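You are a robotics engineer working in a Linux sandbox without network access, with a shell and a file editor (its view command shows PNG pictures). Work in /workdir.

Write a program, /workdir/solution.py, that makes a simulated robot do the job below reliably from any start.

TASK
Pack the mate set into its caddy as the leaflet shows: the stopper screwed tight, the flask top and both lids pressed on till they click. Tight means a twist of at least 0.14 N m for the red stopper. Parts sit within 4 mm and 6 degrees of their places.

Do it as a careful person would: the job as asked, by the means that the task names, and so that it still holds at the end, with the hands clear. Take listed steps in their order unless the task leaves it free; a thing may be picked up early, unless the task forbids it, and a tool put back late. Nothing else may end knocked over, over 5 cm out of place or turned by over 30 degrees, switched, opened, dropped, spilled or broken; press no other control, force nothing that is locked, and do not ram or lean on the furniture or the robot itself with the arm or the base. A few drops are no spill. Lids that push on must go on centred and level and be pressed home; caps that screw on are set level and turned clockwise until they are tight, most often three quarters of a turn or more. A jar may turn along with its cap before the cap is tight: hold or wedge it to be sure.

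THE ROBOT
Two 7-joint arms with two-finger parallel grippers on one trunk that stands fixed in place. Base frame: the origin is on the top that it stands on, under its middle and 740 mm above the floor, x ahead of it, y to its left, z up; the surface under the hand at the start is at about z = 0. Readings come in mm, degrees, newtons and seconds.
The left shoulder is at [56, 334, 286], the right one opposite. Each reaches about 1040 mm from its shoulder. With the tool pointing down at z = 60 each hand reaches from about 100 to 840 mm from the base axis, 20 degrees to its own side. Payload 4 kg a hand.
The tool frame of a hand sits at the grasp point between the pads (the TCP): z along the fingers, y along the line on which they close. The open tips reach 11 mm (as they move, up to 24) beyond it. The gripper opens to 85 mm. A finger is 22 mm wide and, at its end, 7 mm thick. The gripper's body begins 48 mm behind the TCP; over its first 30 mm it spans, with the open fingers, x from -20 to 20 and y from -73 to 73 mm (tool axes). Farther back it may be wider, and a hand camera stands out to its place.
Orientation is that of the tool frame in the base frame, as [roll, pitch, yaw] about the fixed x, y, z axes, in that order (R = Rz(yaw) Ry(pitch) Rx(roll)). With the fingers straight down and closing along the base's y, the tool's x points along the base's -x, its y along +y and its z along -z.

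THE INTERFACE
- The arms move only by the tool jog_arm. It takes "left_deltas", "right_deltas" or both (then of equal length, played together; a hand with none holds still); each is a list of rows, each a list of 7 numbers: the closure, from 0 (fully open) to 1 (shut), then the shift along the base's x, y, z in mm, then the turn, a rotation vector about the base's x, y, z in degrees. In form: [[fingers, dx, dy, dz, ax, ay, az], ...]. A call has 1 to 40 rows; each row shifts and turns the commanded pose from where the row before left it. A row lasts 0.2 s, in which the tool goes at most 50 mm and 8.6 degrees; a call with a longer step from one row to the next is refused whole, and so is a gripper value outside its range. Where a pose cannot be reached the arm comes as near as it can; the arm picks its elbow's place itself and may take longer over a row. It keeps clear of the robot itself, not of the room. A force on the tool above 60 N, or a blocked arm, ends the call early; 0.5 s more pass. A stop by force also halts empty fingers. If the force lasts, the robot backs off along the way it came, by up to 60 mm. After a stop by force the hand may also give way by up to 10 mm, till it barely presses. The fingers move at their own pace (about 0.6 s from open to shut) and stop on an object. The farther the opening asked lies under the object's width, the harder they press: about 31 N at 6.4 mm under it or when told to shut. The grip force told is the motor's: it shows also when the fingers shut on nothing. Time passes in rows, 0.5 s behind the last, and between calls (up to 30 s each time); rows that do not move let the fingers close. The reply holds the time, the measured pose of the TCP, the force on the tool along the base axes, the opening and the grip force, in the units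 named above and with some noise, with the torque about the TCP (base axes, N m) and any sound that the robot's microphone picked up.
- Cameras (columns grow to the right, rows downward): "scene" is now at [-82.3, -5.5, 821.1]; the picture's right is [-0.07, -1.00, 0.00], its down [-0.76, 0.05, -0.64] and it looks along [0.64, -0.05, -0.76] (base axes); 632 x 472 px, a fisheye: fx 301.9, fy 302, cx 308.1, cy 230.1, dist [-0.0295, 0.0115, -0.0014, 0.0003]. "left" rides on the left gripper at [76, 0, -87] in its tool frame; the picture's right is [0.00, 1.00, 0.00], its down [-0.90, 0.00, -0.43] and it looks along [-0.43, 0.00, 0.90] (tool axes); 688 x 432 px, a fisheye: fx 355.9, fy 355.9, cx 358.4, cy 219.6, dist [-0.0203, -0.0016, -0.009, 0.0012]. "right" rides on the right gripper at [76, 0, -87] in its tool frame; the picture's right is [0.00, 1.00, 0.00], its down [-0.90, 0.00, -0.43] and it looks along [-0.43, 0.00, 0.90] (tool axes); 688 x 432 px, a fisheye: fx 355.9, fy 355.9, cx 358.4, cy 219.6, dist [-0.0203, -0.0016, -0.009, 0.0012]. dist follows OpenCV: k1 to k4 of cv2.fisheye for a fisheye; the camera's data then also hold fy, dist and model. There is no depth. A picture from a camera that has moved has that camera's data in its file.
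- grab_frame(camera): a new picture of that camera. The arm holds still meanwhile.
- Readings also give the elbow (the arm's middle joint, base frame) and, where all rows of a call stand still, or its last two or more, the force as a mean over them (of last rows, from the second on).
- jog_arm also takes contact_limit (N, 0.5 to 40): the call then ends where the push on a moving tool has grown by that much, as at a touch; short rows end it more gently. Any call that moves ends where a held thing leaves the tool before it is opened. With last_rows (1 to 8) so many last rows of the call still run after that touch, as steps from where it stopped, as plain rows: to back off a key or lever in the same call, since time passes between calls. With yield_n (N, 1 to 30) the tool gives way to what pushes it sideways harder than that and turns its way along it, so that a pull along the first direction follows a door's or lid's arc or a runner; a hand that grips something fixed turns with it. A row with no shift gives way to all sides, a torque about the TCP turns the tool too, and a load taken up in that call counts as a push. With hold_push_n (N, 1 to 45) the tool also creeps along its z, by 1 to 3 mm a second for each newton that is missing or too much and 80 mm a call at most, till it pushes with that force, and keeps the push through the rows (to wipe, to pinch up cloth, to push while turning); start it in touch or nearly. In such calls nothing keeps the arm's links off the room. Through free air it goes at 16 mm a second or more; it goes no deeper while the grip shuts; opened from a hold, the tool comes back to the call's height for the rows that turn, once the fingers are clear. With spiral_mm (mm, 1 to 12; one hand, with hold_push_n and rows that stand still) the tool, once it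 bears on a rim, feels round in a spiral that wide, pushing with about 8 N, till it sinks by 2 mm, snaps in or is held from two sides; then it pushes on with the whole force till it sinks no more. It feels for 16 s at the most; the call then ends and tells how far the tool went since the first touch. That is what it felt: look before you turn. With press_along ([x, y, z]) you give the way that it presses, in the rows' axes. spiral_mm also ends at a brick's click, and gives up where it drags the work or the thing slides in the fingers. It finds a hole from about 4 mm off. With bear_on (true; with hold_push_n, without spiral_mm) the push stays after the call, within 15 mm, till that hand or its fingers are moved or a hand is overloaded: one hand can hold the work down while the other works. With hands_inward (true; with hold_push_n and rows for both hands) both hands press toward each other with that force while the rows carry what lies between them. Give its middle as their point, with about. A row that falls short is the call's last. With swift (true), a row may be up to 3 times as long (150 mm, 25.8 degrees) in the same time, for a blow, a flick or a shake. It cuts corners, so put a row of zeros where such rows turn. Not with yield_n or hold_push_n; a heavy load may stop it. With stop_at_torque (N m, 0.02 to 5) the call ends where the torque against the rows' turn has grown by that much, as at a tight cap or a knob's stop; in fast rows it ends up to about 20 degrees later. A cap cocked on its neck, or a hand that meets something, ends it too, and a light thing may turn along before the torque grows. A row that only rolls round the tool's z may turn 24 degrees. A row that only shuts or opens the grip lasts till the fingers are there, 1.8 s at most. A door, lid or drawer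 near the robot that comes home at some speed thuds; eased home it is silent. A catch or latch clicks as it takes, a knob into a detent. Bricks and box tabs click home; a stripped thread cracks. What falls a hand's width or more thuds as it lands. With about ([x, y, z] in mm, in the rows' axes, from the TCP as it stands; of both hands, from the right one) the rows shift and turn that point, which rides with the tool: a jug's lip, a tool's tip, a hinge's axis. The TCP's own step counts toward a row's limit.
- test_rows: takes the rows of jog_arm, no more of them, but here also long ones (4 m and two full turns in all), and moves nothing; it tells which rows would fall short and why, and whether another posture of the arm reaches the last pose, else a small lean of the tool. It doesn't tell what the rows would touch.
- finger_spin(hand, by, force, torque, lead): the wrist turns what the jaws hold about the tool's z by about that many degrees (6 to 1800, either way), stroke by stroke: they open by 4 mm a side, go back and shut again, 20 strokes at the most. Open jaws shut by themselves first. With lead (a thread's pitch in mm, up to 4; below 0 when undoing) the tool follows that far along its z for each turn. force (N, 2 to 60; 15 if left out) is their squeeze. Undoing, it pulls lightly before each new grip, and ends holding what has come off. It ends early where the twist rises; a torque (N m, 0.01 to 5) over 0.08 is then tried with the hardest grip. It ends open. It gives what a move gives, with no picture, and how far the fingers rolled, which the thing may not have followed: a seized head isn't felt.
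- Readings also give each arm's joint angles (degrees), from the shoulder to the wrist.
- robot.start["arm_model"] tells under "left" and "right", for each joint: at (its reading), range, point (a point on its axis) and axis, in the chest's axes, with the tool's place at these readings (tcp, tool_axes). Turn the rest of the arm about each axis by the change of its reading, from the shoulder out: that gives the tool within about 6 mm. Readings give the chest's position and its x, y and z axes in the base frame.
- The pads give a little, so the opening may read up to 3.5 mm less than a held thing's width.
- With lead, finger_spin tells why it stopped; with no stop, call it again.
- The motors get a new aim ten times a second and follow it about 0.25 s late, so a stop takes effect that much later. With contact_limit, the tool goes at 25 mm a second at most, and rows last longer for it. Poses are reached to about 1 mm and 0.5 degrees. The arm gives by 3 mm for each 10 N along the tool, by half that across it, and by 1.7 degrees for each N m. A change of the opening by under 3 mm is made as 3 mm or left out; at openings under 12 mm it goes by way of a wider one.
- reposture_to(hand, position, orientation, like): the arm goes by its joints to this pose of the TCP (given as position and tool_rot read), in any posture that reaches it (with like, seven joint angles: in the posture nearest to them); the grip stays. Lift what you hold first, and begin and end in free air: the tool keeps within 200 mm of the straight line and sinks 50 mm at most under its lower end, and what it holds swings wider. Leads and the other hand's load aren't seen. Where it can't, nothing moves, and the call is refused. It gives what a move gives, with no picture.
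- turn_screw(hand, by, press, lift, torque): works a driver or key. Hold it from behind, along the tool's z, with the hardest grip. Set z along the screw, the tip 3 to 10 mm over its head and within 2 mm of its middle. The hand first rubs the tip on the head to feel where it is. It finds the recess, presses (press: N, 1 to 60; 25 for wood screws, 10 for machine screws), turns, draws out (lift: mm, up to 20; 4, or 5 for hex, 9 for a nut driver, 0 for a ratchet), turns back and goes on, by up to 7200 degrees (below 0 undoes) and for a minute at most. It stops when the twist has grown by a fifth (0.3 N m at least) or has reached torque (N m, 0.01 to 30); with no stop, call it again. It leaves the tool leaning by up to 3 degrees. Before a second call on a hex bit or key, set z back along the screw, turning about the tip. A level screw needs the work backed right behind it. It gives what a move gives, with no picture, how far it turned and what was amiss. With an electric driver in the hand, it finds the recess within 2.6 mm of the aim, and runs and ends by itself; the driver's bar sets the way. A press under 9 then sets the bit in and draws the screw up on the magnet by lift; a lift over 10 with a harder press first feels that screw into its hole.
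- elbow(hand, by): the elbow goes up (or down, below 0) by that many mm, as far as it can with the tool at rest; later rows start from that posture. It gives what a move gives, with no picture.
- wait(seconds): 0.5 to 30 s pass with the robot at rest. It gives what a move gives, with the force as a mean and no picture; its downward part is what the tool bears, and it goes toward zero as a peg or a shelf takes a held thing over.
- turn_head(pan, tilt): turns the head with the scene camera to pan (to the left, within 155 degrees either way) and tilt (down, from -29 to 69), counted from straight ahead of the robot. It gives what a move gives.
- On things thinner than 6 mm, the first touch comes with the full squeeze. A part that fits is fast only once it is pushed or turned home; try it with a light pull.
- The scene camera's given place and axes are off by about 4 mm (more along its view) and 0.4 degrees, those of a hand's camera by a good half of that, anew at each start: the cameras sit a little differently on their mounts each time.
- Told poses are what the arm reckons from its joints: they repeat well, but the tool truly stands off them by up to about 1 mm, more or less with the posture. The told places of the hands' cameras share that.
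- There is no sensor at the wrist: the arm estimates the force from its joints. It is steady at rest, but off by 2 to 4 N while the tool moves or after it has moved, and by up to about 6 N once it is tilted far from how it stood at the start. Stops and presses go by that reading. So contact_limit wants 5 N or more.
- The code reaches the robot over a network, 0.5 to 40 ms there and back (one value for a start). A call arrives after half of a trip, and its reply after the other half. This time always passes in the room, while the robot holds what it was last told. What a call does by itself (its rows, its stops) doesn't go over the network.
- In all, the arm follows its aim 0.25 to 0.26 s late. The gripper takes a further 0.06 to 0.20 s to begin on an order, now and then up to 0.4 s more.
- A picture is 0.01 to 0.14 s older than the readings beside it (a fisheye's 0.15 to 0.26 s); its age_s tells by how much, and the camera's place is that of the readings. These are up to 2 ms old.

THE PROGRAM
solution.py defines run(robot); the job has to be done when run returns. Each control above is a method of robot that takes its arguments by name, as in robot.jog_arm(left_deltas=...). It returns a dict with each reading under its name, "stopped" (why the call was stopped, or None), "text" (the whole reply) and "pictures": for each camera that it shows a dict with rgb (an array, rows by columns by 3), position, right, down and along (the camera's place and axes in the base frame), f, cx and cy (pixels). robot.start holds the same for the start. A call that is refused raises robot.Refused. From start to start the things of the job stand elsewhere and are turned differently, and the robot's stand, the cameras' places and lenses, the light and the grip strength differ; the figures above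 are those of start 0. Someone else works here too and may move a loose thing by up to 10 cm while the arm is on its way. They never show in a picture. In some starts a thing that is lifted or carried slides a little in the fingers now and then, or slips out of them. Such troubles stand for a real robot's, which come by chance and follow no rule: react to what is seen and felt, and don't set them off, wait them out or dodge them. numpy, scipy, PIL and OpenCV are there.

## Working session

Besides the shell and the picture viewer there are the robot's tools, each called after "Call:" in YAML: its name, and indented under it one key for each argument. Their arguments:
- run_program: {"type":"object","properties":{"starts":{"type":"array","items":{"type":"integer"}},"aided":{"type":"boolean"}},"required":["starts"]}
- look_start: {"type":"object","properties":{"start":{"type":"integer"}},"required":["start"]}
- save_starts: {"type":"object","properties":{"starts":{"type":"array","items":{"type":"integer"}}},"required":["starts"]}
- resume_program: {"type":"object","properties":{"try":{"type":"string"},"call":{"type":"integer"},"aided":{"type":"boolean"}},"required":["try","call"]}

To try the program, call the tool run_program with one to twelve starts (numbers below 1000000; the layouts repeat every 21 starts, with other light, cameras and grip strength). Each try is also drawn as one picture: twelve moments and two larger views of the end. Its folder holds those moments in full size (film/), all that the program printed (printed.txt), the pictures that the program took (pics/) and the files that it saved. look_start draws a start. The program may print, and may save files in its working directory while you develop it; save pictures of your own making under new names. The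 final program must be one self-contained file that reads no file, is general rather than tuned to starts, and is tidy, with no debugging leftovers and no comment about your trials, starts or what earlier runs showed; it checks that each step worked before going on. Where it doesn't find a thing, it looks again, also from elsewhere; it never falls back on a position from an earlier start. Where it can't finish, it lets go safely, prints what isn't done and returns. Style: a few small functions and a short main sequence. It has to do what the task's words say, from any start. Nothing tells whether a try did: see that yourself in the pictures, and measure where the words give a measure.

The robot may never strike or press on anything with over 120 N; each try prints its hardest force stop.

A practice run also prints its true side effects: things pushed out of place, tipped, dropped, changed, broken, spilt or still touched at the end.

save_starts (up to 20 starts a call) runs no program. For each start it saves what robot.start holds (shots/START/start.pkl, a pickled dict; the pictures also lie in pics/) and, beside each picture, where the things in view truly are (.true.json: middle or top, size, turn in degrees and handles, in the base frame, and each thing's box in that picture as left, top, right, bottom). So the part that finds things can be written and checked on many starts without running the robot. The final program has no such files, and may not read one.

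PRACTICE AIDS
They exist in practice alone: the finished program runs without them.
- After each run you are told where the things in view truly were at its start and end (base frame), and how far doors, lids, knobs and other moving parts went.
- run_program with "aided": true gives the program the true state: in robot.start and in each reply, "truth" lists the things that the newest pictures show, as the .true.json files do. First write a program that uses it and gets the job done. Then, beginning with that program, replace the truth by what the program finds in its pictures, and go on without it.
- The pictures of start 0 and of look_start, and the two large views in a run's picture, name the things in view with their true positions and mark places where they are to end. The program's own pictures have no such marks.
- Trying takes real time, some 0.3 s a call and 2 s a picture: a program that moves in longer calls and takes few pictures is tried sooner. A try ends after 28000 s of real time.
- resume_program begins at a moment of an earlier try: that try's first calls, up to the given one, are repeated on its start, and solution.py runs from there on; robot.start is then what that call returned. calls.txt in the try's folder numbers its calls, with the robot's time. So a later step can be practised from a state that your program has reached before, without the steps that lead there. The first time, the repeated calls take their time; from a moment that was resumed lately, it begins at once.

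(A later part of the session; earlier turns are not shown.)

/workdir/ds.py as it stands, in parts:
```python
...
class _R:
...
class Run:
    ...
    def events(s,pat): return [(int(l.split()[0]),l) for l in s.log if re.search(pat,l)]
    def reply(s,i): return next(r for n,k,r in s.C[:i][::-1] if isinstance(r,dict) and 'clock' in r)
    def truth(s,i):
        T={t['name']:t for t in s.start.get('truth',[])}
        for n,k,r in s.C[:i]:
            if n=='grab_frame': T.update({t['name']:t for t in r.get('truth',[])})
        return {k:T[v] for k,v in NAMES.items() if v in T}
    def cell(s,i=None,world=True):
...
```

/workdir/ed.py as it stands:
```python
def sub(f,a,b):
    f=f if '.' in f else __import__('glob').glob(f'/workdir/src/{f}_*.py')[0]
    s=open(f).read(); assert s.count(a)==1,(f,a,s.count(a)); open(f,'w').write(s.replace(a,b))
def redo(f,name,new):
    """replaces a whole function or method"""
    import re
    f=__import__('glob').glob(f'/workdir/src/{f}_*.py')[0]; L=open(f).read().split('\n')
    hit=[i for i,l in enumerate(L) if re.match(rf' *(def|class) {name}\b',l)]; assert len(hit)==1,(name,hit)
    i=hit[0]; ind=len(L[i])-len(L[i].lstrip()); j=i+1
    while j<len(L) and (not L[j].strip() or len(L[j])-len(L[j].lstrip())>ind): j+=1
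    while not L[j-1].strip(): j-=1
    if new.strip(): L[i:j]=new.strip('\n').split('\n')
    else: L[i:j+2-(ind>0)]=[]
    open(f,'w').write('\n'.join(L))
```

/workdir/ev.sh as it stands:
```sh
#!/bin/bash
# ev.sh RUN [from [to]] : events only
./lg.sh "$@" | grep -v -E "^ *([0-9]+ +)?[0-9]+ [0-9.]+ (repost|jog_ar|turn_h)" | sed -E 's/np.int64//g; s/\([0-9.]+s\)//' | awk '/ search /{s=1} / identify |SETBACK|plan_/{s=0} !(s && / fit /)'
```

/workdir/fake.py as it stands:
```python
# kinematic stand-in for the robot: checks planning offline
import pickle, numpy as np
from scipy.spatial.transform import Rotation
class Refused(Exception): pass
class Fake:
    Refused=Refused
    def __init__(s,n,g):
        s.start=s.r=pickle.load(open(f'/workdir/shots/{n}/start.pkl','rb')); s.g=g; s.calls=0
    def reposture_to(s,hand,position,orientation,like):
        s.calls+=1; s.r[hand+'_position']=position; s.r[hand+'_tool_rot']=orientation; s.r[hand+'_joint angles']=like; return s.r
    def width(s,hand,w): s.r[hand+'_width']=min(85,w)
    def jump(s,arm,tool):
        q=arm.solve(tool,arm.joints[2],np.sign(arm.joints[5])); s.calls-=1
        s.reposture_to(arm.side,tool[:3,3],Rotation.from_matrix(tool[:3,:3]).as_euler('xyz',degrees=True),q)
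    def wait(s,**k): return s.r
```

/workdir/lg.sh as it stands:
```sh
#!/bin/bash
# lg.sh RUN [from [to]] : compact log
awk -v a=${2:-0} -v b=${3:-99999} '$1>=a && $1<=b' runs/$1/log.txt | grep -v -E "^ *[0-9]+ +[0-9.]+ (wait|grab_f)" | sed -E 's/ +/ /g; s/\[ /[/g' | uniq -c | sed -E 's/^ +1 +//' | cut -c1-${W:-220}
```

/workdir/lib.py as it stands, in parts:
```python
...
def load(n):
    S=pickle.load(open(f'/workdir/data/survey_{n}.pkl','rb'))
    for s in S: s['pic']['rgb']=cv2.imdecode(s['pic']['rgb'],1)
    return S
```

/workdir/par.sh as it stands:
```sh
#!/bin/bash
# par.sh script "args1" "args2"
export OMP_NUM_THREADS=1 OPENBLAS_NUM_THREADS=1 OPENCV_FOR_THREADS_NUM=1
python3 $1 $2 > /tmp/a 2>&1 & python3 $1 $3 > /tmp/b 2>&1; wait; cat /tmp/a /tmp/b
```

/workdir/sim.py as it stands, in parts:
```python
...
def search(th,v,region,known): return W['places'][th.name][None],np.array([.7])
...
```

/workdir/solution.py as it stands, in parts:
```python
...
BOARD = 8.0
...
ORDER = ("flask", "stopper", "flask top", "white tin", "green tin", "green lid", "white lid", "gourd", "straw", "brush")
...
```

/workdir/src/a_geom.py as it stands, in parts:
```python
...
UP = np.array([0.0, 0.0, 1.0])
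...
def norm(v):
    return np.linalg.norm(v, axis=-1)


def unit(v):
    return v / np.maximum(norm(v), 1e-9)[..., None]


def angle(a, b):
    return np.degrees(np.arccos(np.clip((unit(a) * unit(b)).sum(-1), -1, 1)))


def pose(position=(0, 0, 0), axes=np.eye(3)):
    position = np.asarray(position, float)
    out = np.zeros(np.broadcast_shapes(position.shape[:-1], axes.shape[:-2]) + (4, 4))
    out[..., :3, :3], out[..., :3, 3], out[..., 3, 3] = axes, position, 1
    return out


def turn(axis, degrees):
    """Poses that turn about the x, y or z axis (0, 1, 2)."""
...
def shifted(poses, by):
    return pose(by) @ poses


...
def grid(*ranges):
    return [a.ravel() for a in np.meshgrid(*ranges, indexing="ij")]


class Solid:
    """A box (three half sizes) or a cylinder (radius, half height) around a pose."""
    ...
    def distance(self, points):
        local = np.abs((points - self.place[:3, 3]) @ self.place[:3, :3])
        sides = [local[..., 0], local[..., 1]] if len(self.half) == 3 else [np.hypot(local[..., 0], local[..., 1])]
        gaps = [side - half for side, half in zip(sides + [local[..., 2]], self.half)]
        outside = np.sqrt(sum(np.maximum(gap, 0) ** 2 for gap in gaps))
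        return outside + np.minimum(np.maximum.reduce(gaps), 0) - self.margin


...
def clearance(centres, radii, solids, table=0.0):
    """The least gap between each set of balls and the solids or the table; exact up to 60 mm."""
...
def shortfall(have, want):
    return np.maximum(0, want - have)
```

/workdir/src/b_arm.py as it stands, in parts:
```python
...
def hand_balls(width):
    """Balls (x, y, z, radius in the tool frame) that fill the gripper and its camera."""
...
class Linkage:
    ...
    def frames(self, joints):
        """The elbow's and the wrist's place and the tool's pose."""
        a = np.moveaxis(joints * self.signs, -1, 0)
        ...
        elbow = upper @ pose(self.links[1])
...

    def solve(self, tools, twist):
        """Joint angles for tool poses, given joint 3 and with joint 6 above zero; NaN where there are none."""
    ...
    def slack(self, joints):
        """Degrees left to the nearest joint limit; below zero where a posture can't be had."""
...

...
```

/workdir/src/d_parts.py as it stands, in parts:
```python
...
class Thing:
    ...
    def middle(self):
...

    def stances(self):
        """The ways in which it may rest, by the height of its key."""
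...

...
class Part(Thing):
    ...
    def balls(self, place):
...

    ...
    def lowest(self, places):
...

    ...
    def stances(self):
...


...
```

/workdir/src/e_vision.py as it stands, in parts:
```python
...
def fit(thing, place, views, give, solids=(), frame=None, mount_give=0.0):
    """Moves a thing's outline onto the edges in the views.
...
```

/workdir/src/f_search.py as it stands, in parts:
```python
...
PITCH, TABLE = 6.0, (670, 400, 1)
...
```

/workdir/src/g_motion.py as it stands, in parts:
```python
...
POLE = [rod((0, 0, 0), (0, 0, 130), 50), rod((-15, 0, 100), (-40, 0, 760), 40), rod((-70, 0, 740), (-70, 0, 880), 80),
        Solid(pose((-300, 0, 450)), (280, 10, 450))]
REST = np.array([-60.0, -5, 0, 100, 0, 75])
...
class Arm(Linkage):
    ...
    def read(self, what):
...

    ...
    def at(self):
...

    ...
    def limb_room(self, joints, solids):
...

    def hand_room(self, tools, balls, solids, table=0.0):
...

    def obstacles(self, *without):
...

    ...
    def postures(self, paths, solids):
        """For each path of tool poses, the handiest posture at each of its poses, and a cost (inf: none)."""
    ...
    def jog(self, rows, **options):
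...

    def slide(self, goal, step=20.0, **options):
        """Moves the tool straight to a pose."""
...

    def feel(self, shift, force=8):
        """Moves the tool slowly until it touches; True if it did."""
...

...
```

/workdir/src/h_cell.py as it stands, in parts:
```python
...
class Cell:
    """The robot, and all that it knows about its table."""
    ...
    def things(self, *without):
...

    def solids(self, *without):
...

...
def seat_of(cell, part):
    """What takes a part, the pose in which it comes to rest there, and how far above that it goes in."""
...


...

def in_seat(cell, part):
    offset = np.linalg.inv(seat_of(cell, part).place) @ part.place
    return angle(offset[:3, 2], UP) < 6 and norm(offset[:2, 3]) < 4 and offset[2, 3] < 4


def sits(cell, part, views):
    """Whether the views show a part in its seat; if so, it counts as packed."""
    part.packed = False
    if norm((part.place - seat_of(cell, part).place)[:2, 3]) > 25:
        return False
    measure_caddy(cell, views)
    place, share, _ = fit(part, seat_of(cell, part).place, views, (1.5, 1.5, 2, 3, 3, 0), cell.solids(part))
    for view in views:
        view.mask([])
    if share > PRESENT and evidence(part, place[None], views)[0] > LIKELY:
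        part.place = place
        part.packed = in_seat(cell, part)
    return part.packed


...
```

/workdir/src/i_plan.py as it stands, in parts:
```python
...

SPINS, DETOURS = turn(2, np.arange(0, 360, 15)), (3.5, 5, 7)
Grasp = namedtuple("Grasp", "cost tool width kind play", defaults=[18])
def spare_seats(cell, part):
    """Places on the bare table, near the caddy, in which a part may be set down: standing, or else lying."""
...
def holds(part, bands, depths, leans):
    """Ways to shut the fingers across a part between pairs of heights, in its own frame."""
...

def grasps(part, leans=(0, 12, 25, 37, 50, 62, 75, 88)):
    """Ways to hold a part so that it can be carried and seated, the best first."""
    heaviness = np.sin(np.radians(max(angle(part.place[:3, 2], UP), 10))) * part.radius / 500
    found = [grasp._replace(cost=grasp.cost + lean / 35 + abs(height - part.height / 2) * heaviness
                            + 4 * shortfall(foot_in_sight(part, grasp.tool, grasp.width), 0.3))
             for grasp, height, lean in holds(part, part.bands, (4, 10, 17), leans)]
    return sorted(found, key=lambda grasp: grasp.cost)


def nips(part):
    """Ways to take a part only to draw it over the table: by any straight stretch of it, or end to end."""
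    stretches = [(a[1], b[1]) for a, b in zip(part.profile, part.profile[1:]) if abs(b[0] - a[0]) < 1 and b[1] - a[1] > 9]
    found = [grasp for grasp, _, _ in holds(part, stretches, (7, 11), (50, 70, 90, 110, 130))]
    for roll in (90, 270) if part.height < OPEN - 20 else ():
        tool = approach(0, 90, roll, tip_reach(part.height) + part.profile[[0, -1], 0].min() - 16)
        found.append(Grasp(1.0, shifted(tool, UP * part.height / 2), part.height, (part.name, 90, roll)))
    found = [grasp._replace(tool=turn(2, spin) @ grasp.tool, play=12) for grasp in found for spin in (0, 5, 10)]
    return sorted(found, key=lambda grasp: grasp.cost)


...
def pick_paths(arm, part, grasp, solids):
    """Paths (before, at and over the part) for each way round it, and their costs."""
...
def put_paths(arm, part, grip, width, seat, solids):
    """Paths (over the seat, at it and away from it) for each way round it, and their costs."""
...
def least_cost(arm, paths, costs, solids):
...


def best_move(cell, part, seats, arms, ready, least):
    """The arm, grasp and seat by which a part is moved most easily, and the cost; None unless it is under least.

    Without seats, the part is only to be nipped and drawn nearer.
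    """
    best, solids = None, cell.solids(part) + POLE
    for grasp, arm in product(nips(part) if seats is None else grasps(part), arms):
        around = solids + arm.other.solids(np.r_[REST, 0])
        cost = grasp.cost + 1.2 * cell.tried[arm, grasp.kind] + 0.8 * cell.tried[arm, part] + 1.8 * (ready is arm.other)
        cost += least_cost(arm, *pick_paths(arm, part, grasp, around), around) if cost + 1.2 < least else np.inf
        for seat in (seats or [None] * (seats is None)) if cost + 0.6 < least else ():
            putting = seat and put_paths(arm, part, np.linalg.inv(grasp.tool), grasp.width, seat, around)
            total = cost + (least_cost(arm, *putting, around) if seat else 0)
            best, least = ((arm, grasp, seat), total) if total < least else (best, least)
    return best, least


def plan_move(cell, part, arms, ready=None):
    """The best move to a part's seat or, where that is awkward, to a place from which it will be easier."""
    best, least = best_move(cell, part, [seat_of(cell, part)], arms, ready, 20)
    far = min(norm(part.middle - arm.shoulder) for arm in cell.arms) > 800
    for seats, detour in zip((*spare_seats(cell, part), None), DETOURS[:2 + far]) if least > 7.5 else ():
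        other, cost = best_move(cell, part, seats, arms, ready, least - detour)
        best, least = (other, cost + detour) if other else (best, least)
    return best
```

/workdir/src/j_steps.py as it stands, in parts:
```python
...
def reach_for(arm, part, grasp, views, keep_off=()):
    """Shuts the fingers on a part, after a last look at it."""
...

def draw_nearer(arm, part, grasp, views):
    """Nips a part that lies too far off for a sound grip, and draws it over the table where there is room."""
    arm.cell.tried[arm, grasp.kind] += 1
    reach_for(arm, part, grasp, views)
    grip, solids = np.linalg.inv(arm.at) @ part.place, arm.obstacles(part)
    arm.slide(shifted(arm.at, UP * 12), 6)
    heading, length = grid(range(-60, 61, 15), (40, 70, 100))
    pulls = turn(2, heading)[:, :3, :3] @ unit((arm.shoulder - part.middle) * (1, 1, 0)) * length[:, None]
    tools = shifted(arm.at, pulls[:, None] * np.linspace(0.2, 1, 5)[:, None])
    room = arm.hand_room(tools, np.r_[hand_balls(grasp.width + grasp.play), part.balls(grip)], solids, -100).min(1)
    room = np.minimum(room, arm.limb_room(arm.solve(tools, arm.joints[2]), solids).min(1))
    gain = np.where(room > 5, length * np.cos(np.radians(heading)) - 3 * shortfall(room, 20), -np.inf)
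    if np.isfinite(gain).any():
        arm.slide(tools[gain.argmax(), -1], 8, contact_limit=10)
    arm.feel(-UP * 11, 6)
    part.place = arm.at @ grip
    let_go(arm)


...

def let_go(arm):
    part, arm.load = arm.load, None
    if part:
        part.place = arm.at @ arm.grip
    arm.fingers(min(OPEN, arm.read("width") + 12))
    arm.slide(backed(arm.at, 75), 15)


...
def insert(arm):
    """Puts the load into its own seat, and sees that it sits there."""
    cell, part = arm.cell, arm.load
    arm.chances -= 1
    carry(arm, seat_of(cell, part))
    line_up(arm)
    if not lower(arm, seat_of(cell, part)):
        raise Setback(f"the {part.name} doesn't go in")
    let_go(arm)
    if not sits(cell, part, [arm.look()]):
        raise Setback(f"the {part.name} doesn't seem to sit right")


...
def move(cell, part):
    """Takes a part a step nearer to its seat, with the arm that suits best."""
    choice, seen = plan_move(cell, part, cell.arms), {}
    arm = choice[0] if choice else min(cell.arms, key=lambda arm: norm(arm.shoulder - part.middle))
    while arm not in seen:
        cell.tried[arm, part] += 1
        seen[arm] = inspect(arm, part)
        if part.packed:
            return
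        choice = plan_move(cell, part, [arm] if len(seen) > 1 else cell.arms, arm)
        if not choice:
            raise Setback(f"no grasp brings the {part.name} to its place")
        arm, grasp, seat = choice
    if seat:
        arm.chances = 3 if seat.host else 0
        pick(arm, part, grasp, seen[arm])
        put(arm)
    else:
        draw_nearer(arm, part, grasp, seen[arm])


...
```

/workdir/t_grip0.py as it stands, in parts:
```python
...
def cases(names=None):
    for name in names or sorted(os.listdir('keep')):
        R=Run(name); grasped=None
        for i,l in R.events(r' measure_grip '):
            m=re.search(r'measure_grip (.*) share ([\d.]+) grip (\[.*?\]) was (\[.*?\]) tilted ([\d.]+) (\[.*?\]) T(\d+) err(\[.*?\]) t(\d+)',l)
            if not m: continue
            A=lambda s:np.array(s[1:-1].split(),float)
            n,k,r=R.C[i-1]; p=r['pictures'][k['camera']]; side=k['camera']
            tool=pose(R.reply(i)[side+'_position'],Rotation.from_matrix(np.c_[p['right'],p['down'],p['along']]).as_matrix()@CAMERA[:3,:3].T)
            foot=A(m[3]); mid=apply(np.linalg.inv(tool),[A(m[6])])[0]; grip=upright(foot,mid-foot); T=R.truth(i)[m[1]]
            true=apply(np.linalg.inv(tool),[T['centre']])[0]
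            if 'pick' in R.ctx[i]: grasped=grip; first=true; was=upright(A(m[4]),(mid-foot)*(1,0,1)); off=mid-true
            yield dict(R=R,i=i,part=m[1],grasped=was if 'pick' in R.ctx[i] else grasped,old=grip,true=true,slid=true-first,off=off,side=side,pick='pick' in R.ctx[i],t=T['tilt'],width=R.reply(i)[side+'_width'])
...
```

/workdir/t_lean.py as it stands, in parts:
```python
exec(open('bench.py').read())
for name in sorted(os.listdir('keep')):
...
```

```bash
cd /workdir; cat > /tmp/e1.py <<'EOF'
exec(open('/workdir/ed.py').read())
redo('h','in_seat','''
def in_seat(cell, part):
    offset = np.linalg.inv(seat_of(cell, part).place) @ part.place
    return angle(offset[:3, 2], UP) < 5.5 and norm(offset[:2] @ (0, 0, part.height / 2, 1)) < 3.5 and offset[2, 3] < 4
''')
sub('h','''    place, share, _ = fit(part, seat_of(cell, part).place, views, (1.5, 1.5, 2, 3, 3, 0), cell.solids(part))
''','''    leans = [np.eye(4), *turn(2, np.arange(0, 360 * part.thin, 60)) @ turn(1, 3)]
    fits = [fit(part, seat_of(cell, part).place @ lean, views, (1.5, 1.5, 2, 3, 3, 0), cell.solids(part)) for lean in leans]
    place, share, _ = max(fits, key=lambda found: found[1])
''')
sub('j','''def let_go(arm):''','''def prop(arm):
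    """Rests a seated load that can't stand by itself against one side of its hole, so that it won't topple farther."""
    arm.jog([(0, 0, 4, 0, 0, 0), np.r_[3.5 * unit(np.cross(arm.at[:3, 1], UP)), 0, 0, 0], np.zeros(6)])
    arm.feel(-UP * 10)


def let_go(arm):''')
sub('j','''doesn't go in")
''','''doesn't go in")
    if part.name == "brush":
        prop(arm)
''')
EOF
python3 /tmp/e1.py; ./ev.sh 026_start36 | grep -E "plan_|SETB|identify|survey" | head -30; cat t_far.py
```

```text
45 83.4 survey clutter [328.1 329.7] [52. 14. 38.] clutter [279.4 -575.6] [100.4 93.4 45. ] clutter [270.1 -569.8] [56.1 58.3 115. ] table [252. -44.] 
60 122.5 identify caddy [443.7 -36.1 23.1] T0 err[-0.3 -0.1 0.1] t0 share 0.94 like 0.62 mount [1.5 1.5 -0.2] [-0.05, -0.16, 0.03] 
79 168.9 identify caddy [443.5 -36.9 23.7] T0 err[-0.5 -0.9 0.7] t0 share 0.95 like 0.74 mount [0.6 0.6 -1.9] [-0.03, -0.0, -0.07] 
79 168.9 plan_move flask left (88, 180) h72 cost 4.1 SPARE [409. 142.4 29. ] 
90 206.3 identify flask [212.5 -319.5 28.9] T90 err[0.5 0.5 -0.1] t90 share 0.79 like 0.56 
90 206.3 plan_move flask left (88, 180) h72 cost 4.1 SPARE [604.6 111.3 29. ] 
99 232.1 SETBACK the flask slipped out of the fingers
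113 256.6 plan_move flask left (88, 180) h72 cost 4.1 SPARE [586.1 200.6 29. ] 
123 285.7 identify flask [212.8 -319.8 29.2] T90 err[-0.2 0.2 0.2] t90 share 0.82 like 0.55 
123 285.7 plan_move flask left (88, 180) h72 cost 4.1 SPARE [586.1 200.6 29. ] 
142 329.3 plan_move flask left (62, 180) h89 cost 2.5 
150 340.7 identify flask [526.7 143.9 29. ] T90 err[-0.3 -0.1 0. ] t90 share 0.75 like 0.59 
150 340.7 plan_move flask left (62, 180) h76 cost 3.0 
177 388.0 plan_move stopper left (25, 180) h40 cost 2.8 
186 407.0 identify stopper [281.8 -214.1 17.6] T74 err[0.8 -0.1 0.6] t72 share 0.84 like 0.67 
186 407.0 plan_move stopper left (75, 180) h27 cost 4.5 
199 435.7 SETBACK the stopper slipped out of the fingers
210 449.4 plan_move stopper NONE 
220 474.5 identify stopper [217.9 -391.9 18.9] T95 err[0.9 0.1 0.9] t93 share 0.73 like 0.68 
220 474.5 plan_move stopper NONE 
220 474.5 SETBACK no grasp brings the stopper to its place
220 474.5 plan_move stopper NONE 
228 499.1 identify stopper [218.2 -392. 19.2] T95 err[1.2 -0. 1.2] t93 share 0.68 like 0.66 
228 499.1 plan_move stopper NONE 
228 499.1 SETBACK no grasp brings the stopper to its place
228 499.1 plan_move stopper NONE 
236 523.5 identify stopper [218.6 -392. 19.5] T95 err[1.6 0. 1.5] t93 share 0.64 like 0.67 
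236 523.5 plan_move stopper NONE 
236 523.5 SETBACK no grasp brings the stopper to its place
236 523.5 plan_move stopper NONE 
import json,glob,numpy as np,pickle
for n in range(20):
    T={}
    for f in glob.glob(f'shots/{n}/pics/*.true.json'):
        d=json.load(open(f))
        for t in (d if isinstance(d,list) else d.get('things',d)): T[t['name']]=t
    o=[]
    for k,t in T.items():
        if 'centre' not in t: continue
        c=np.array(t['centre']); D=min(np.hypot(c[0]-56,c[1]-s*334) for s in(1,-1))
        if D>760: o.append(f"{k} {D:.0f} t{t.get('tilt')}")
    print(n,'; '.join(o))
```

```bash
cd /workdir; cat > t_drops.py <<'EOF'
exec(open('bench.py').read())
for name in sorted(os.listdir('keep')):
    R=Run(name)
    for i,l in R.events(r'SETBACK'):
        m=re.search(r'the (.*) slipped',l)
        if not m: continue
        part=m[1]; j=next((j for j,l in R.events(rf'plan_move {part}') if j>i),None)
        st=[l for l in R.log if re.match(rf' *{i} +[\d.]+ (jog|rep)',l)]
        side='left' if ' l p' in st[0] else 'right'
        a=R.truth(i)[part]; b=R.truth(j or 9999)[part]; cad=R.truth(i)['caddy']
        print(name[4:],i,part,st[0].split()[3][-30:],'hand',np.round(R.reply(i)[side+'_position']),'was',a['centre'],'now',b['centre'],'t',b['tilt'],'d caddy',round(norm(np.array(b['centre'])-cad['centre'])))
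EOF
python3 t_drops.py; grep -h SETBACK runs/02[056]_*/log.txt | sed -E 's/^ *[0-9]+ +[0-9.]+ //' | sort | uniq -c | sort -rn
```

```text
start4 343 green lid insert>carry>go>travel hand [511. 263. 164.] was [562.0, 402.0, 69.0] now [482.0, 209.0, 25.0] t 7 d caddy 229
start4 377 green lid move>insert>line_up>slide hand [402. -25. 191.] was [482.0, 208.0, 75.0] now [398.0, -24.0, 117.0] t 0 d caddy 102
start10 102 flask pack>move>pick>slide hand [912. -45.  82.] was [922.0, -41.0, 29.0] now [945.0, -41.0, 29.0] t 90 d caddy 412
start14 215 white tin pack>move>pick>slide hand [428. 694. 129.] was [428.0, 698.0, 51.0] now [431.0, 701.0, 51.0] t 0 d caddy 424
start18 336 green lid pack>move>pick>slide hand [875. 351.  97.] was [883.0, 352.0, 20.0] now [921.0, 384.0, 14.0] t 0 d caddy 435
start8 364 gourd pack>move>pick>slide hand [456.  72. 134.] was [456.0, 73.0, 47.0] now [458.0, 73.0, 47.0] t 0 d caddy 209
start10 293 green tin carry>go>travel>hop hand [462. 251. 175.] was [417.0, 259.0, 100.0] now [420.0, 115.0, 26.0] t 90 d caddy 202
start10 411 white lid pack>move>pick>slide hand [398.  74.  87.] was [397.0, 74.0, 14.0] now [391.0, 69.0, 14.0] t 0 d caddy 248
start31 147 stopper carry>go>travel>hop hand [831. 188. 124.] was [869.0, 153.0, 73.0] now [864.0, 189.0, 23.0] t 0 d caddy 258
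     11 SETBACK the straw isn't where it was
      9 SETBACK no grasp brings the stopper to its place
      8 SETBACK the flask top isn't where it was
      8 SETBACK the flask isn't where it was
      8 SETBACK the caddy isn't where it was
      7 SETBACK the left arm finds no way
      4 SETBACK the brush doesn't seem to sit right
      4 SETBACK no grasp brings the flask to its place
      3 SETBACK the straw doesn't seem to sit right
      3 SETBACK the green lid slipped out of the fingers
      2 SETBACK the stopper slipped out of the fingers
      2 SETBACK the green lid isn't where it was
      2 SETBACK the flask slipped out of the fingers
      1 SETBACK the white tin slipped out of the fingers
      1 SETBACK the white tin doesn't seem to sit right
      1 SETBACK the white lid slipped out of the fingers
      1 SETBACK the right arm finds no way
      1 SETBACK the green tin slipped out of the fingers
      1 SETBACK the green tin isn't where it was
      1 SETBACK the gourd slipped out of the fingers
      1 SETBACK the fingers didn't close on the stopper
      1 SETBACK the fingers didn't close on the green lid
      1 SETBACK the brush slipped out of the fingersTraceback (most recent call last):
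  File "/workdir/t_drops.py", line 9, in <module>
    side='left' if ' l p' in st[0] else 'right'
                             ~~^^^
IndexError: list index out of range
```

```bash
cd /workdir; sed -i "s/        side='left' if/        if not st: st=[l for l in R.log if re.match(rf' *{i-1} +[\\\\d.]+ (jog|rep)',l)]\n        side='left' if/" t_drops.py; python3 t_drops.py | tail -4; grep -l "caddy isn't" runs/02[056]_*/log.txt; grep -c "finds no way" runs/02[056]_*/log.txt | grep -v ':0'; ./ev.sh 026_start34 405 520 | cut -c1-170 | head -70
```

```text
start31 147 stopper carry>go>travel>hop hand [831. 188. 124.] was [869.0, 153.0, 73.0] now [864.0, 189.0, 23.0] t 0 d caddy 258
start36 99 flask pack>move>pick>slide hand [ 224. -321.   85.] was [212.0, -320.0, 29.0] now [213.0, -320.0, 29.0] t 90 d caddy 366
start36 199 stopper carry>go>travel>hop hand [ 339. -143.  193.] was [280.0, -215.0, 67.0] now [217.0, -392.0, 18.0] t 93 d caddy 422
start40 506 brush pack>move>pick>slide hand [211.  82. 193.] was [209.0, 79.0, 83.0] now [210.0, 80.0, 83.0] t 5 d caddy 347
runs/020_start0/log.txt
runs/020_start15/log.txt
runs/020_start2/log.txt:4
runs/020_start3/log.txt:4
411 821.5 search straw v2 [0.59, 0.35, 0.32, 0.3] [653.1 377.6 92.3] T1 err[-0.9 -0.4 0.3] t0 
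411 821.5 identify straw [653.8 378.5 92.2] T0 err[-0.2 0.5 0.2] t0 share 0.76 like 0.59 
411 821.5 plan_move straw left (0, 0) h134 cost 0.8 
415 827.8 fit straw v3 share 0.78 [653.8 378.3 92.1] T0 err[-0.2 0.3 0.1] t0 
421 835.8 measure_grip straw share 0.73 grip [-0.7 0.3 134.1] was [-0.3 0. 134.1] tilted 0.1 [654. 377.6 141.8] T0 err[0. -0.4 -0.2] t0 
426 843.1 measure_grip straw share 0.75 grip [-6.7 -0.3 159. ] was [-0.7 0.3 134.1] tilted 1.3 [532. 47. 140.] T1 err[-3. -3. -25.] t0 
426 843.1 fit caddy v1 share 0.99 [562.8 74.3 22.2] T0 err[-0.2 0.3 -0.8] t0 
429 845.9 measure_grip straw share 0.76 grip [-13.7 -0.8 159.7] was [-0.7 0.3 134.1] tilted 3.5 [531. 46.9 136.5] T2 err[-6. -5.1 -25.5] t1 
429 845.9 fit caddy v2 share 0.99 [563. 74.3 22.4] T0 err[-0. 0.3 -0.6] t0 
435 854.9 fit caddy v1 share 1.00 [563. 74.6 22.3] T0 err[-0. 0.6 -0.7] t0 
435 854.9 fit straw v1 share 0.46 [534. 49.6 95.4] T3 err[59. 63.6 62.4] t105 
435 854.9 sits straw False like 0.25 off [1. -0.5 8.6] 
435 854.9 SETBACK the straw doesn't seem to sit right
435 854.9 plan_move straw right (0, 0) h131 cost 0.8 
445 874.9 fit caddy v2 share 0.83 [563. 73.9 23.3] T0 err[-0. -0.1 0.3] t0 
445 874.9 fit straw v2 share 0.28 [534. 48. 96.6] T2 err[59. 62. 63.6] t105 
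445 874.9 sits straw False like 0.23 off [0.5 0. 7.6] 
445 874.9 search straw v2 [0.47, 0.4, 0.32, 0.26] [471.5 -14.6 28.3] T103 err[-3.5 -0.6 -4.7] t105 
445 874.9 identify straw [473.8 -14. 32.2] T105 err[-1.2 -0. -0.8] t105 share 0.75 like 0.44 
455 893.4 fit caddy v2 share 0.88 [563.4 74. 24.1] T0 err[0.4 -0. 1.1] t0 
455 893.4 fit straw v2 share 0.23 [534.4 48.8 97.8] T2 err[59.4 62.8 64.8] t105 
455 893.4 sits straw False like 0.55 off [1.9 -6.7 41.3] 
455 893.4 search straw v2 [0.4, 0.38, 0.28, 0.27] [470.6 -15. 22.4] T101 err[-4.4 -1. -10.6] t105 
455 893.4 identify straw [475.4 -13.6 34.7] T105 err[0.4 0.4 1.7] t105 share 0.77 like 0.43 
455 893.4 plan_move straw left (50, 180) h133 cost 2.5 
468 926.2 fit caddy v2 share 0.86 [563.1 74.3 22.6] T0 err[0.1 0.3 -0.4] t0 
468 926.2 fit straw v2 share 0.26 [534.2 49.6 97.8] T2 err[59.2 63.6 64.8] t105 
468 926.2 sits straw False like 0.58 off [2.5 -5.2 45. ] 
468 926.2 search straw v2 [0.44, 0.36, 0.35, 0.29] [471. -16.7 19.1] T97 err[-4. -2.7 -13.9] t105 
468 926.2 identify straw [475.3 -13.6 31.1] T103 err[0.3 0.4 -1.9] t105 share 0.64 like 0.45 
468 926.2 plan_move straw left (50, 0) h133 cost 2.6 
472 935.7 fit straw v3 share 0.64 [475.1 -13.7 32.6] T104 err[0.1 0.3 -0.4] t105 
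478 944.1 measure_grip straw share 0.80 grip [-87.8 -0.4 98.9] was [-91. 0. 97.2] tilted 1.4 [474.8 -14.7 81. ] T103 err[-0.2 -0.7 -2. ] t105 
485 959.1 measure_grip straw share 0.54 grip [-87. -0.8 99.7] was [-87.8 -0.4 98.9] tilted 0.4 [534.3 50. 165.6] T0 err[1.3 3. 1.6] t2 
485 959.1 fit caddy v1 share 0.96 [563.1 74.3 22.8] T0 err[0.1 0.3 -0.2] t0 
488 962.3 measure_grip straw share 0.74 grip [-54.8 -0.8 121.7] was [-87.8 -0.4 98.9] tilted 16.3 [545.6 59.7 143.7] T16 err[12.6 12.7 7.7] t3 
488 962.3 fit caddy v2 share 0.91 [563.1 74.3 22.8] T0 err[0.1 0.3 -0.2] t0 
494 972.0 fit caddy v1 share 0.95 [563.1 74.2 22.8] T0 err[0.1 0.2 -0.2] t0 
494 972.0 fit straw v1 share 0.42 [534.2 49.9 96. ] T2 err[30.2 29.9 57. ] t66 
494 972.0 sits straw False like 0.28 off [-0.2 0.2 -7.6] 
494 972.0 SETBACK the straw doesn't seem to sit right
494 972.0 plan_move straw right (0, 0) h134 cost 0.8 
507 999.5 fit caddy v2 share 0.90 [563.1 74.2 23.4] T0 err[0.1 0.2 0.4] t0 
507 999.5 fit straw v2 share 0.19 [534.2 50.4 96.6] T2 err[30.2 30.4 57.6] t66 
507 999.5 sits straw False like 0.18 off [-0.2 0.2 -8.2] 
507 999.5 search straw v2 [0.35, 0.32, 0.25, 0.24] [499.6 16.3 38. ] T76 err[-4.4 -3.7 -1. ] t66 
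507 999.5 identify straw [504.5 20.2 38.8] T66 err[0.5 0.2 -0.2] t66 share 0.61 like 0.37 
517 1017.7 search straw v2 [0.32, 0.29, 0.29, 0.29] [502.6 16.3 42.8] T85 err[-1.4 -3.7 3.8] t66 
517 1017.7 SETBACK the straw isn't where it was
```

```bash
cd /workdir; cat > /tmp/e1.py <<'EOF'
exec(open('/workdir/ed.py').read())
sub('i','(3.5, 5, 7)','(3.5, 5, 8)')
sub('i','leans=(0, 12, 25, 37, 50, 62, 75, 88))','leans=(0, 12, 25, 37, 50, 62, 75, 88, 105, 125))')
sub('i','''"""Ways to take a part only to draw it over the table: by any straight stretch of it, or end to end."""''','''"""Ways to take a part only to drag it: by any straight stretch of it, or end to end."""''')
sub('i','''    Without seats, the part is only to be nipped and drawn nearer.''','''    Without seats, the part is only to be nipped and dragged.''')
sub('i','''    far = min(norm(part.middle - arm.shoulder) for arm in cell.arms) > 800
    for seats, detour in zip((*spare_seats(cell, part), None), DETOURS[:2 + far]) if least > 7.5 else ():
''','''    for seats, detour in zip((*spare_seats(cell, part), None), DETOURS) if least > 7.5 else ():
        detour += cell.tried[detour, part]
''') if 0 else None
redo('i','plan_move','''
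def plan_move(cell, part, arms, ready=None):
    """The best move to a part's seat or, where that is awkward, to a place from which it will be easier."""
    best, least = best_move(cell, part, [seat_of(cell, part)], arms, ready, 20)
    detours = np.add(DETOURS, cell.tried["detour", part])
    for seats, detour in zip((*spare_seats(cell, part), None), detours) if least > 7.5 else ():
        other, cost = best_move(cell, part, seats, arms, ready, least - detour)
        best, least = (other, cost + detour) if other else (best, least)
    return best


def plan_drag(arm, part, grip):
    """The tool's pose to which a nipped part is dragged: more in the open, and at an easier reach."""
    heading, length = grid(range(0, 360, 15), (0, 40, 70, 100))
    pulls, solids = turn(2, heading)[:, :3, 0] * length[:, None], arm.obstacles(part)
    tools = shifted(arm.at, pulls[:, None] * np.linspace(0, 1, 6)[:, None])
    joints = arm.solve(tools, arm.joints[2])
    room = arm.hand_room(tools, np.r_[hand_balls(arm.read("width") + 12), part.balls(grip)], solids, -100)
    room = np.minimum(room, arm.limb_room(np.nan_to_num(joints), solids))
    ends = part.middle + pulls
    ease = clearance(ends[:, None], 60, solids, -200).clip(None, 60) - np.abs(norm((ends - arm.shoulder)[:, :2]) - 520)
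    usable = (room.min(1) > min(5, room[0, 0] - 1)) & (arm.slack(joints).min(1) > 2)
    usable &= arm.cell.table.distance(ends * (1, 1, 0)) < 0
    return tools[np.argmax(np.where(usable, ease - 3 * shortfall(room[:, -1], 20), -np.inf)), -1]
''')
redo('j','draw_nearer','''
def drag(arm, part, grasp, views):
    """Nips a part that lies where no sound grip can be had, and drags it to a better place."""
    arm.cell.tried[arm, grasp.kind] += 1
    reach_for(arm, part, grasp, views)
    grip = np.linalg.inv(arm.at) @ part.place
    arm.slide(shifted(arm.at, UP * 12), 6)
    arm.slide(plan_drag(arm, part, grip), 8, contact_limit=10)
    arm.feel(-UP * (part.lowest(arm.at @ grip) - 1), 6)
    part.place = arm.at @ grip
    let_go(arm)
''')
sub('j','''        draw_nearer(arm, part, grasp, seen[arm])
''','''        drag(arm, part, grasp, seen[arm])
''')
sub('j','''    if seat:
        arm.chances''','''    cell.tried["detour", part] += not (seat and seat.host)
    if seat:
        arm.chances''')
EOF
python3 /tmp/e1.py; cat > t_mc.py <<'EOF'
# Monte Carlo: can a part in a random resting pose be brought to its seat (planning only)?
exec(open('bench.py').read())
def world(n):
    r=_R(); r.start=pickle.load(open(f'shots/{n}/start.pkl','rb')); c=Cell(r); c.reply=dict(r.start)
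    W=pickle.load(open(f'data/world_{n}.pkl','rb')); c.table=Solid(W['table'],TABLE); c.bare=W['bare']; c.clutter=[Solid(p,h) for p,h in W['clutter']]
    for t in (c.leaflet,c.caddy,*c.parts.values()): t.place=W['places'][t.name]
    for a in c.arms: setq(a,np.r_[REST,0])
    return c
def setq(a,q,t=None):
    t=a.frames(q)[2] if t is None else t
    a.cell.reply.update({a.side+'_joint angles':q,a.side+'_position':t[:3,3],a.side+'_tool_rot':Rotation.from_matrix(t[:3,:3]).as_euler('xyz',degrees=True)})
def sample(seed):
    d=np.random.default_rng(seed); c=world(int(d.integers(20))); k=int(d.integers(10)); p=c.parts[ORDER[k]]; home=p.middle
    for name in ORDER[:k]: q=c.parts[name]; q.place=seat_of(c,q).place; q.packed=True
    for _ in range(200):
        ways=p.stances(); w=int(d.choice([0,1,1,1,len(ways)-1])) or int(p.thin); way=ways[w][0]
        spot=(home+(c.caddy.middle-home)*d.random())*(1,1,0)+np.r_[d.normal(0,80,2),0]
        pl=pose(spot)@turn(2,d.uniform(0,360))@shifted(way,-UP*BOARD/2); b=p.balls(pl)
        room=clearance(b[None,:,:3],b[:,3],c.solids(p)+POLE+[a.solids()[0] for a in c.arms],-100)[0]
        if room>0 and c.table.distance(spot)<0: p.place=pl; return c,p,room
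def chain(c,p):
    o=[]
    for _ in range(5):
        m=plan_move(c,p,c.arms)
        if not m: return False,o
        arm,g,seat=m; o.append(f"{arm.side[0]}{int(g.kind[1])}"+('D' if seat is None else '' if seat.host else 'S' if seat.place[2,2]>.5 else 'L'))
        c.tried[arm,g.kind]+=1; c.tried[arm,p]+=1
        if seat and seat.host: return True,o
        c.tried['detour',p]+=1
        if seat: p.place=seat.place; continue
        paths,costs=pick_paths(arm,p,g,arm.obstacles(p)); J,e=arm.postures(paths,arm.obstacles(p)); b=np.argmin(costs+e)
        if not np.isfinite((costs+e)[b]): return False,o
        grip=np.linalg.inv(paths[b,1])@p.place; setq(arm,J[b,1],shifted(paths[b,1],UP*12)); c.reply[arm.side+'_width']=g.width
        new=shifted(plan_drag(arm,p,grip)@grip,-UP*12); o[-1]+=f"{norm((new-p.place)[:3,3]):.0f}"; p.place=new; setq(arm,np.r_[REST,0])
    return False,o
if __name__=='__main__':
    good=n=0
    for seed in (range(*map(int,sys.argv[1:4])) if sys.argv[1]!='only' else map(int,sys.argv[2:])):
        c,p,room=sample(seed); t0=time.process_time(); s=f"{seed} {p.name} T{angle(p.place[:3,2],UP):.0f} at {p.middle[:2].round()} room {min(room,99):.0f} dcad {c.caddy.solids()[0].distance(p.middle):.0f} dcol {min(norm((p.middle-a.shoulder)[:2]) for a in c.arms):.0f}"
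        ok,o=chain(c,p); good+=ok; n+=1
        if not ok or len(o)>2: print('ok  ' if ok else 'FAIL',s,*o,f'{time.process_time()-t0:.0f}s',flush=True)
    print(good,'of',n)
EOF
time timeout 570 ./par.sh t_mc.py "0 160 2" "1 160 2"
```

```text
real	9m30.011s
user	0m0.000s
sys	0m0.005s
```

```bash
cd /workdir; cat /tmp/a /tmp/b; pgrep -fa t_mc
```

```text
FAIL 0 white lid T144 at [321. 219.] room 84 dcad 123 dcol 284 l130D100 r130D40 r130D0 l130D40 l110D0 60s
FAIL 6 green lid T144 at [605. 641.] room 58 dcad 327 dcol 628 l130D70 l130D70 l130D40 l130D40 47s
FAIL 16 green lid T144 at [274. 399.] room 99 dcad 284 dcol 225 l110D100 l130D100 l130D40 l130D0 38s
FAIL 48 white tin T90 at [446. 194.] room 1 dcad 28 dcol 410 15s
FAIL 52 white lid T144 at [399. 238.] room 72 dcad 86 dcol 351 r130D100 l130D100 l130D100 l130D40 l110D100 49s
FAIL 62 white lid T144 at [689. 357.] room 31 dcad 46 dcol 629 l130D100 l130D100 l130D0 r90D70 r110D70 50s
FAIL 66 brush T90 at [666. 333.] room 20 dcad 73 dcol 606 16s
FAIL 1 green lid T144 at [ 82. 191.] room 61 dcad 305 dcol 141 r130D100 r130D70 l130D70 l130D0 34s
FAIL 7 white lid T144 at [877. 218.] room 99 dcad 169 dcol 825 l110D100 l130D100 l130D0 l130D0 45s
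FAIL 15 white lid T144 at [702.  45.] room 70 dcad 96 dcol 702 r130D100 r130D100 r130D40 l130D100 l130D100 43s
ok   21 gourd T90 at [ 725. -298.] room 35 dcad 78 dcol 666 r110D100 r110D100 r110D70 r75 30s
FAIL 23 white lid T144 at [677. 220.] room 99 dcad 134 dcol 627 l130D100 l130D40 r110D0 r110D70 r130D100 56s
FAIL 27 white lid T144 at [563. 222.] room 6 dcad 27 dcol 514 9s
ok   33 green tin T90 at [314. 185.] room 31 dcad 120 dcol 293 l110D40 r75L r50 41s
FAIL 39 green lid T144 at [147. 171.] room 74 dcad 307 dcol 181 r130D40 r130D0 l110D40 l110D100 l130D100 50s
FAIL 41 brush T90 at [764. 367.] room 57 dcad 293 dcol 705 14s
FAIL 43 white lid T144 at [364. 125.] room 50 dcad 186 dcol 367 l130D100 r130D100 r130D0 l130D100 r110D70 61s
FAIL 45 green lid T144 at [714. 158.] room 2 dcad 31 dcol 676 7s
```

```bash
cd /workdir; cat > t_mc2.py <<'EOF'
exec(open('t_mc.py').read().split('if __name__')[0])
for seed in map(int,sys.argv[1:]):
    c,p,room=sample(seed); print('==',seed,p.name,p.middle,p.place[:3,2].round(2).tolist(),'caddy',c.caddy.middle,c.caddy.place[:3,0].round(2).tolist()); solids=c.solids(p)+POLE; st,ly=spare_seats(c,p); best={}
    for g in grasps(p):
        for arm in c.arms:
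            around=solids+arm.other.solids(np.r_[REST,0]); P=pick_paths(arm,p,g,around)
            if not np.isfinite(P[1]).any(): continue
            k=(arm.side[0],int(g.kind[1]),int(g.kind[2]),int(g.width)); pc=least_cost(arm,*P,around)
            if k in best and best[k][0]+best[k][1]<=g.cost+pc: continue
            f=lambda S:min([least_cost(arm,*put_paths(arm,p,np.linalg.inv(g.tool),g.width,s,around),around) for s in S]+[np.inf])
            best[k]=(g.cost,pc,P[1].min(),f([seat_of(c,p)]),f(st),f(ly))
    for k in sorted(best):
        if np.isfinite(best[k][1]) or 1: print(k,np.array(best[k]))
EOF
python3 t_mc2.py 66 41 23
```

```text
== 66 brush [665.7 332.9   5.7] [0.8, 0.6, 0.0] caddy [570.5 124.2  23. ] [0.65, 0.76, 0.0]
== 41 brush [763.6 367.    5.7] [0.46, 0.89, 0.0] caddy [561.   76.7  23. ] [0.7, -0.72, 0.0]
('l', 75, 0, 11) [4.4 inf 3.6 1.4 inf inf]
('l', 75, 180, 11) [5.6 inf 3.6 1.1 inf inf]
('l', 88, 0, 11) [6.5 inf 3.  1.8 inf inf]
('l', 88, 180, 11) [6.5 inf 3.  1.3 inf inf]
('l', 105, 0, 11) [6.5 5.5 3.6 inf inf inf]
('l', 105, 180, 11) [6.5 5.6 3.6 inf inf inf]
('r', 75, 0, 11) [4.4 inf 3.6 1.1 inf inf]
('r', 75, 180, 11) [5.6 inf 3.6 0.8 inf inf]
('r', 88, 0, 11) [6.5 inf 3.  1.5 inf inf]
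('r', 88, 180, 11) [6.5 inf 3.  0.9 inf inf]
('r', 105, 0, 11) [6.5 inf 3.6 inf inf inf]
('r', 105, 180, 11) [6.5 inf 3.6 inf inf inf]
== 23 white lid [677.5 219.7  15.3] [-0.58, 0.11, -0.81] caddy [534.6  64.1  23. ] [0.35, -0.94, 0.0]
('l', 75, 180, 46) [3.3 inf 3.6 inf inf 2. ]
('l', 88, 180, 46) [4.  inf 3.2 inf inf 1.1]
('l', 105, 0, 46) [4.3 3.9 2.5 inf inf 2.1]
('l', 105, 180, 46) [4.3 4.1 1.1 inf inf 1.9]
('l', 125, 0, 46) [5.  2.1 0.4 inf inf 2.8]
('l', 125, 180, 46) [5.4 1.2 0.  inf inf 2.4]
('r', 75, 180, 46) [3.3 inf 3.6 inf inf 2.5]
('r', 88, 180, 46) [4.  inf 3.2 inf inf 1. ]
('r', 105, 0, 46) [4.  inf 3.2 inf inf 1.7]
('r', 105, 180, 46) [4.  inf 2.7 inf inf 1.5]
('r', 125, 0, 46) [4.6 inf 2.3 inf inf 2.3]
('r', 125, 180, 46) [6.  2.4 0.  inf inf 0.8]
```

```bash
cd /workdir; cat > /tmp/e1.py <<'EOF'
exec(open('/workdir/ed.py').read())
sub('i','holds(part, stretches, (7, 11), (50, 70, 90, 110, 130))','holds(part, stretches, (3, 7, 11), (50, 70, 90, 110, 130))')
redo('i','plan_move','''
def unease(cell, part, spots):
    """How awkward a part is to get at in each of the spots: for want of room, or for being too near or too far."""
    room = clearance(spots[:, None], 60, cell.solids(part) + POLE, -200)
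    reaches = np.array([norm((spots - arm.shoulder)[:, :2]) for arm in cell.arms])
    return shortfall(room, 60) + shortfall(reaches.min(0), 300) + shortfall(560, reaches.min(0))


def plan_move(cell, part, arms, ready=None):
    """The best move to a part's seat or, where that is awkward, to a place from which it will be easier."""
    best, least = best_move(cell, part, [seat_of(cell, part)], arms, ready, 20)
    detours = np.add(DETOURS, cell.tried["detour", part] * np.array([0.5, 0.5, 1.5]))
    detours[2] += shortfall(unease(cell, part, part.middle[None])[0], 150) / 25
    for seats, detour in zip((*spare_seats(cell, part), None), detours) if least > 7.5 else ():
        other, cost = best_move(cell, part, seats, arms, ready, least - detour)
        best, least = (other, cost + detour) if other else (best, least)
    return best
''')
redo('i','plan_drag','''
def plan_drag(arm, part, grip):
    """The tool's pose to which a nipped part is best dragged."""
    heading, length = grid(range(0, 360, 15), (0, 40, 70, 100))
    pulls, solids = turn(2, heading)[:, :3, 0] * length[:, None], arm.obstacles(part)
    tools, ends = shifted(arm.at, pulls[:, None] * np.linspace(0, 1, 6)[:, None]), part.middle + pulls
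    joints = arm.solve(tools, arm.joints[2])
    room = arm.hand_room(tools, np.r_[hand_balls(arm.read("width") + 12), part.balls(grip)], solids, -100)
    room = np.minimum(room, arm.limb_room(np.nan_to_num(joints), solids))
    usable = (room.min(1) > min(5, room[0, 0] - 1)) & (arm.slack(joints).min(1) > 2)
    usable &= arm.cell.table.distance(ends * (1, 1, 0)) < 0
    costs = unease(arm.cell, part, ends) + 3 * shortfall(room[:, -1], 20) - length / 10
    return tools[np.where(usable, costs, np.inf).argmin(), -1]
''')
sub('i','(3.5, 5, 8)','(3.5, 5, 7)')
sub('i','arms, ready, 20)','arms, ready, 25)')
EOF
python3 /tmp/e1.py; timeout 560 ./par.sh t_mc.py "only 0 6 16 48 52 62 66 1 7" "only 15 21 23 27 33 39 41 43 45"; cat /tmp/a /tmp/b | tail -3
```

```text
ok   6 green lid T144 at [605. 641.] room 58 dcad 327 dcol 628 l130D70 l105L r50 23s
FAIL 48 white tin T90 at [446. 194.] room 1 dcad 28 dcol 410 17s
ok   62 white lid T144 at [689. 357.] room 31 dcad 46 dcol 629 l130D100 l105L r50 28s
FAIL 66 brush T90 at [666. 333.] room 20 dcad 73 dcol 606 l90D70 l110D0 l110D0 l90D40 l70D40 103s
ok   1 green lid T144 at [ 82. 191.] room 61 dcad 305 dcol 141 r130D40 r130D40 r125L l62 33s
FAIL 7 white lid T144 at [877. 218.] room 99 dcad 169 dcol 825 l110D100 l130D100 l130D0 l130D0 l125L 52s
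6 of 9
FAIL 15 white lid T144 at [702.  45.] room 70 dcad 96 dcol 702 r130D100 r130D100 r125L l88L l75L 44s
ok   21 gourd T90 at [ 725. -298.] room 35 dcad 78 dcol 666 r110D100 r105L r50 22s
ok   23 white lid T144 at [677. 220.] room 99 dcad 134 dcol 627 l130D70 r105L l50 28s
FAIL 27 white lid T144 at [563. 222.] room 6 dcad 27 dcol 514 11s
ok   39 green lid T144 at [147. 171.] room 74 dcad 307 dcol 181 r130D100 l125L l75 28s
FAIL 45 green lid T144 at [714. 158.] room 2 dcad 31 dcol 676 7s
6 of 9
ok   39 green lid T144 at [147. 171.] room 74 dcad 307 dcol 181 r130D100 l125L l75 28s
FAIL 45 green lid T144 at [714. 158.] room 2 dcad 31 dcol 676 7s
6 of 9
```

```bash
cd /workdir; sed -i 's|shortfall(unease(cell, part, part.middle\[None\])\[0\], 150) / 25|shortfall(unease(cell, part, part.middle[None])[0], 250) / 25|' src/i_plan.py
sed -i 's/^def chain(c,p):/def chain(c,p,n=5):/; s/for _ in range(5):/for _ in range(n):/' t_mc.py
python3 - <<'EOF'
s=open('/workdir/t_mc2.py').read()
s=s.replace("for seed in map(int,sys.argv[1:]):\n    c,p,room=sample(seed); print(","for a in sys.argv[1:]:\n    seed,n=map(int,a.split(':')); c,p,room=sample(seed); print(chain(c,p,n),{t.name:t.middle[:2].round().tolist() for t in c.things(p,c.cloth) if norm(t.middle-p.middle)<200}); print(")
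s=s.replace("if np.isfinite(best[k][1]) or 1:","if np.isfinite(best[k][1]):")
open('/workdir/t_mc2.py','w').write(s)
EOF
./par.sh t_mc2.py "15:2" "66:1 66:2"
```

```text
(False, ['r130D100', 'r125L']) {'flask': [494.0, 48.0], 'gourd': [430.0, -59.0]}
== 15 white lid [516. -98.  23.] [-0.73, 0.68, 0.0] caddy [570.5 124.2  23. ] [0.65, 0.76, 0.0]
('l', 62, 180, 46) [3.9 6.  3.  5.6 inf 1.2]
('l', 75, 0, 46) [3.5 3.1 1.2 inf inf 2.4]
('l', 75, 180, 46) [3.5 1.5 0.7 inf inf 1.5]
('l', 88, 0, 46) [4.  2.9 0.2 inf inf 1.5]
('l', 88, 180, 46) [4.  1.  0.2 inf inf 1. ]
('r', 62, 180, 46) [3.9 5.4 3.  inf inf 1.3]
('r', 75, 0, 46) [3.5 2.1 1.2 inf inf 2.2]
('r', 75, 180, 46) [3.5 1.7 0.7 inf inf 1.7]
('r', 88, 0, 46) [4.  1.1 0.2 inf inf 1.2]
('r', 88, 180, 46) [4.  1.  0.2 inf inf 1.1]
('r', 105, 0, 46) [4.1 1.7 0.7 inf inf 1.8]
('r', 105, 180, 46) [4.1 1.5 0.7 inf inf 1.5]
('r', 125, 0, 46) [5.  1.1 0.  inf inf 1.1]
('r', 125, 180, 46) [5.  0.9 0.  inf inf 0.8]
(False, ['l90D70']) {'gourd': [633.0, 205.0]}
== 66 brush [733.3 314.8   5.8] [0.8, 0.6, 0.0] caddy [570.5 124.2  23. ] [0.65, 0.76, 0.0]
('l', 88, 0, 11) [6.6 7.  3.  inf inf inf]
('l', 88, 180, 11) [6.6 7.4 3.  inf inf inf]
('l', 105, 0, 11) [6.5 4.5 3.6 inf inf inf]
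('l', 105, 180, 11) [6.5 4.7 3.6 inf inf inf]
(False, ['l90D70', 'l110D0']) {'gourd': [633.0, 205.0]}
== 66 brush [733.3 314.8   5.7] [0.8, 0.6, 0.0] caddy [570.5 124.2  23. ] [0.65, 0.76, 0.0]
('l', 88, 0, 11) [6.6 7.  3.  inf inf inf]
('l', 88, 180, 11) [6.6 7.4 3.  inf inf inf]
('l', 105, 0, 11) [6.5 4.5 3.6 inf inf inf]
('l', 105, 180, 11) [6.5 4.7 3.6 inf inf inf]
```

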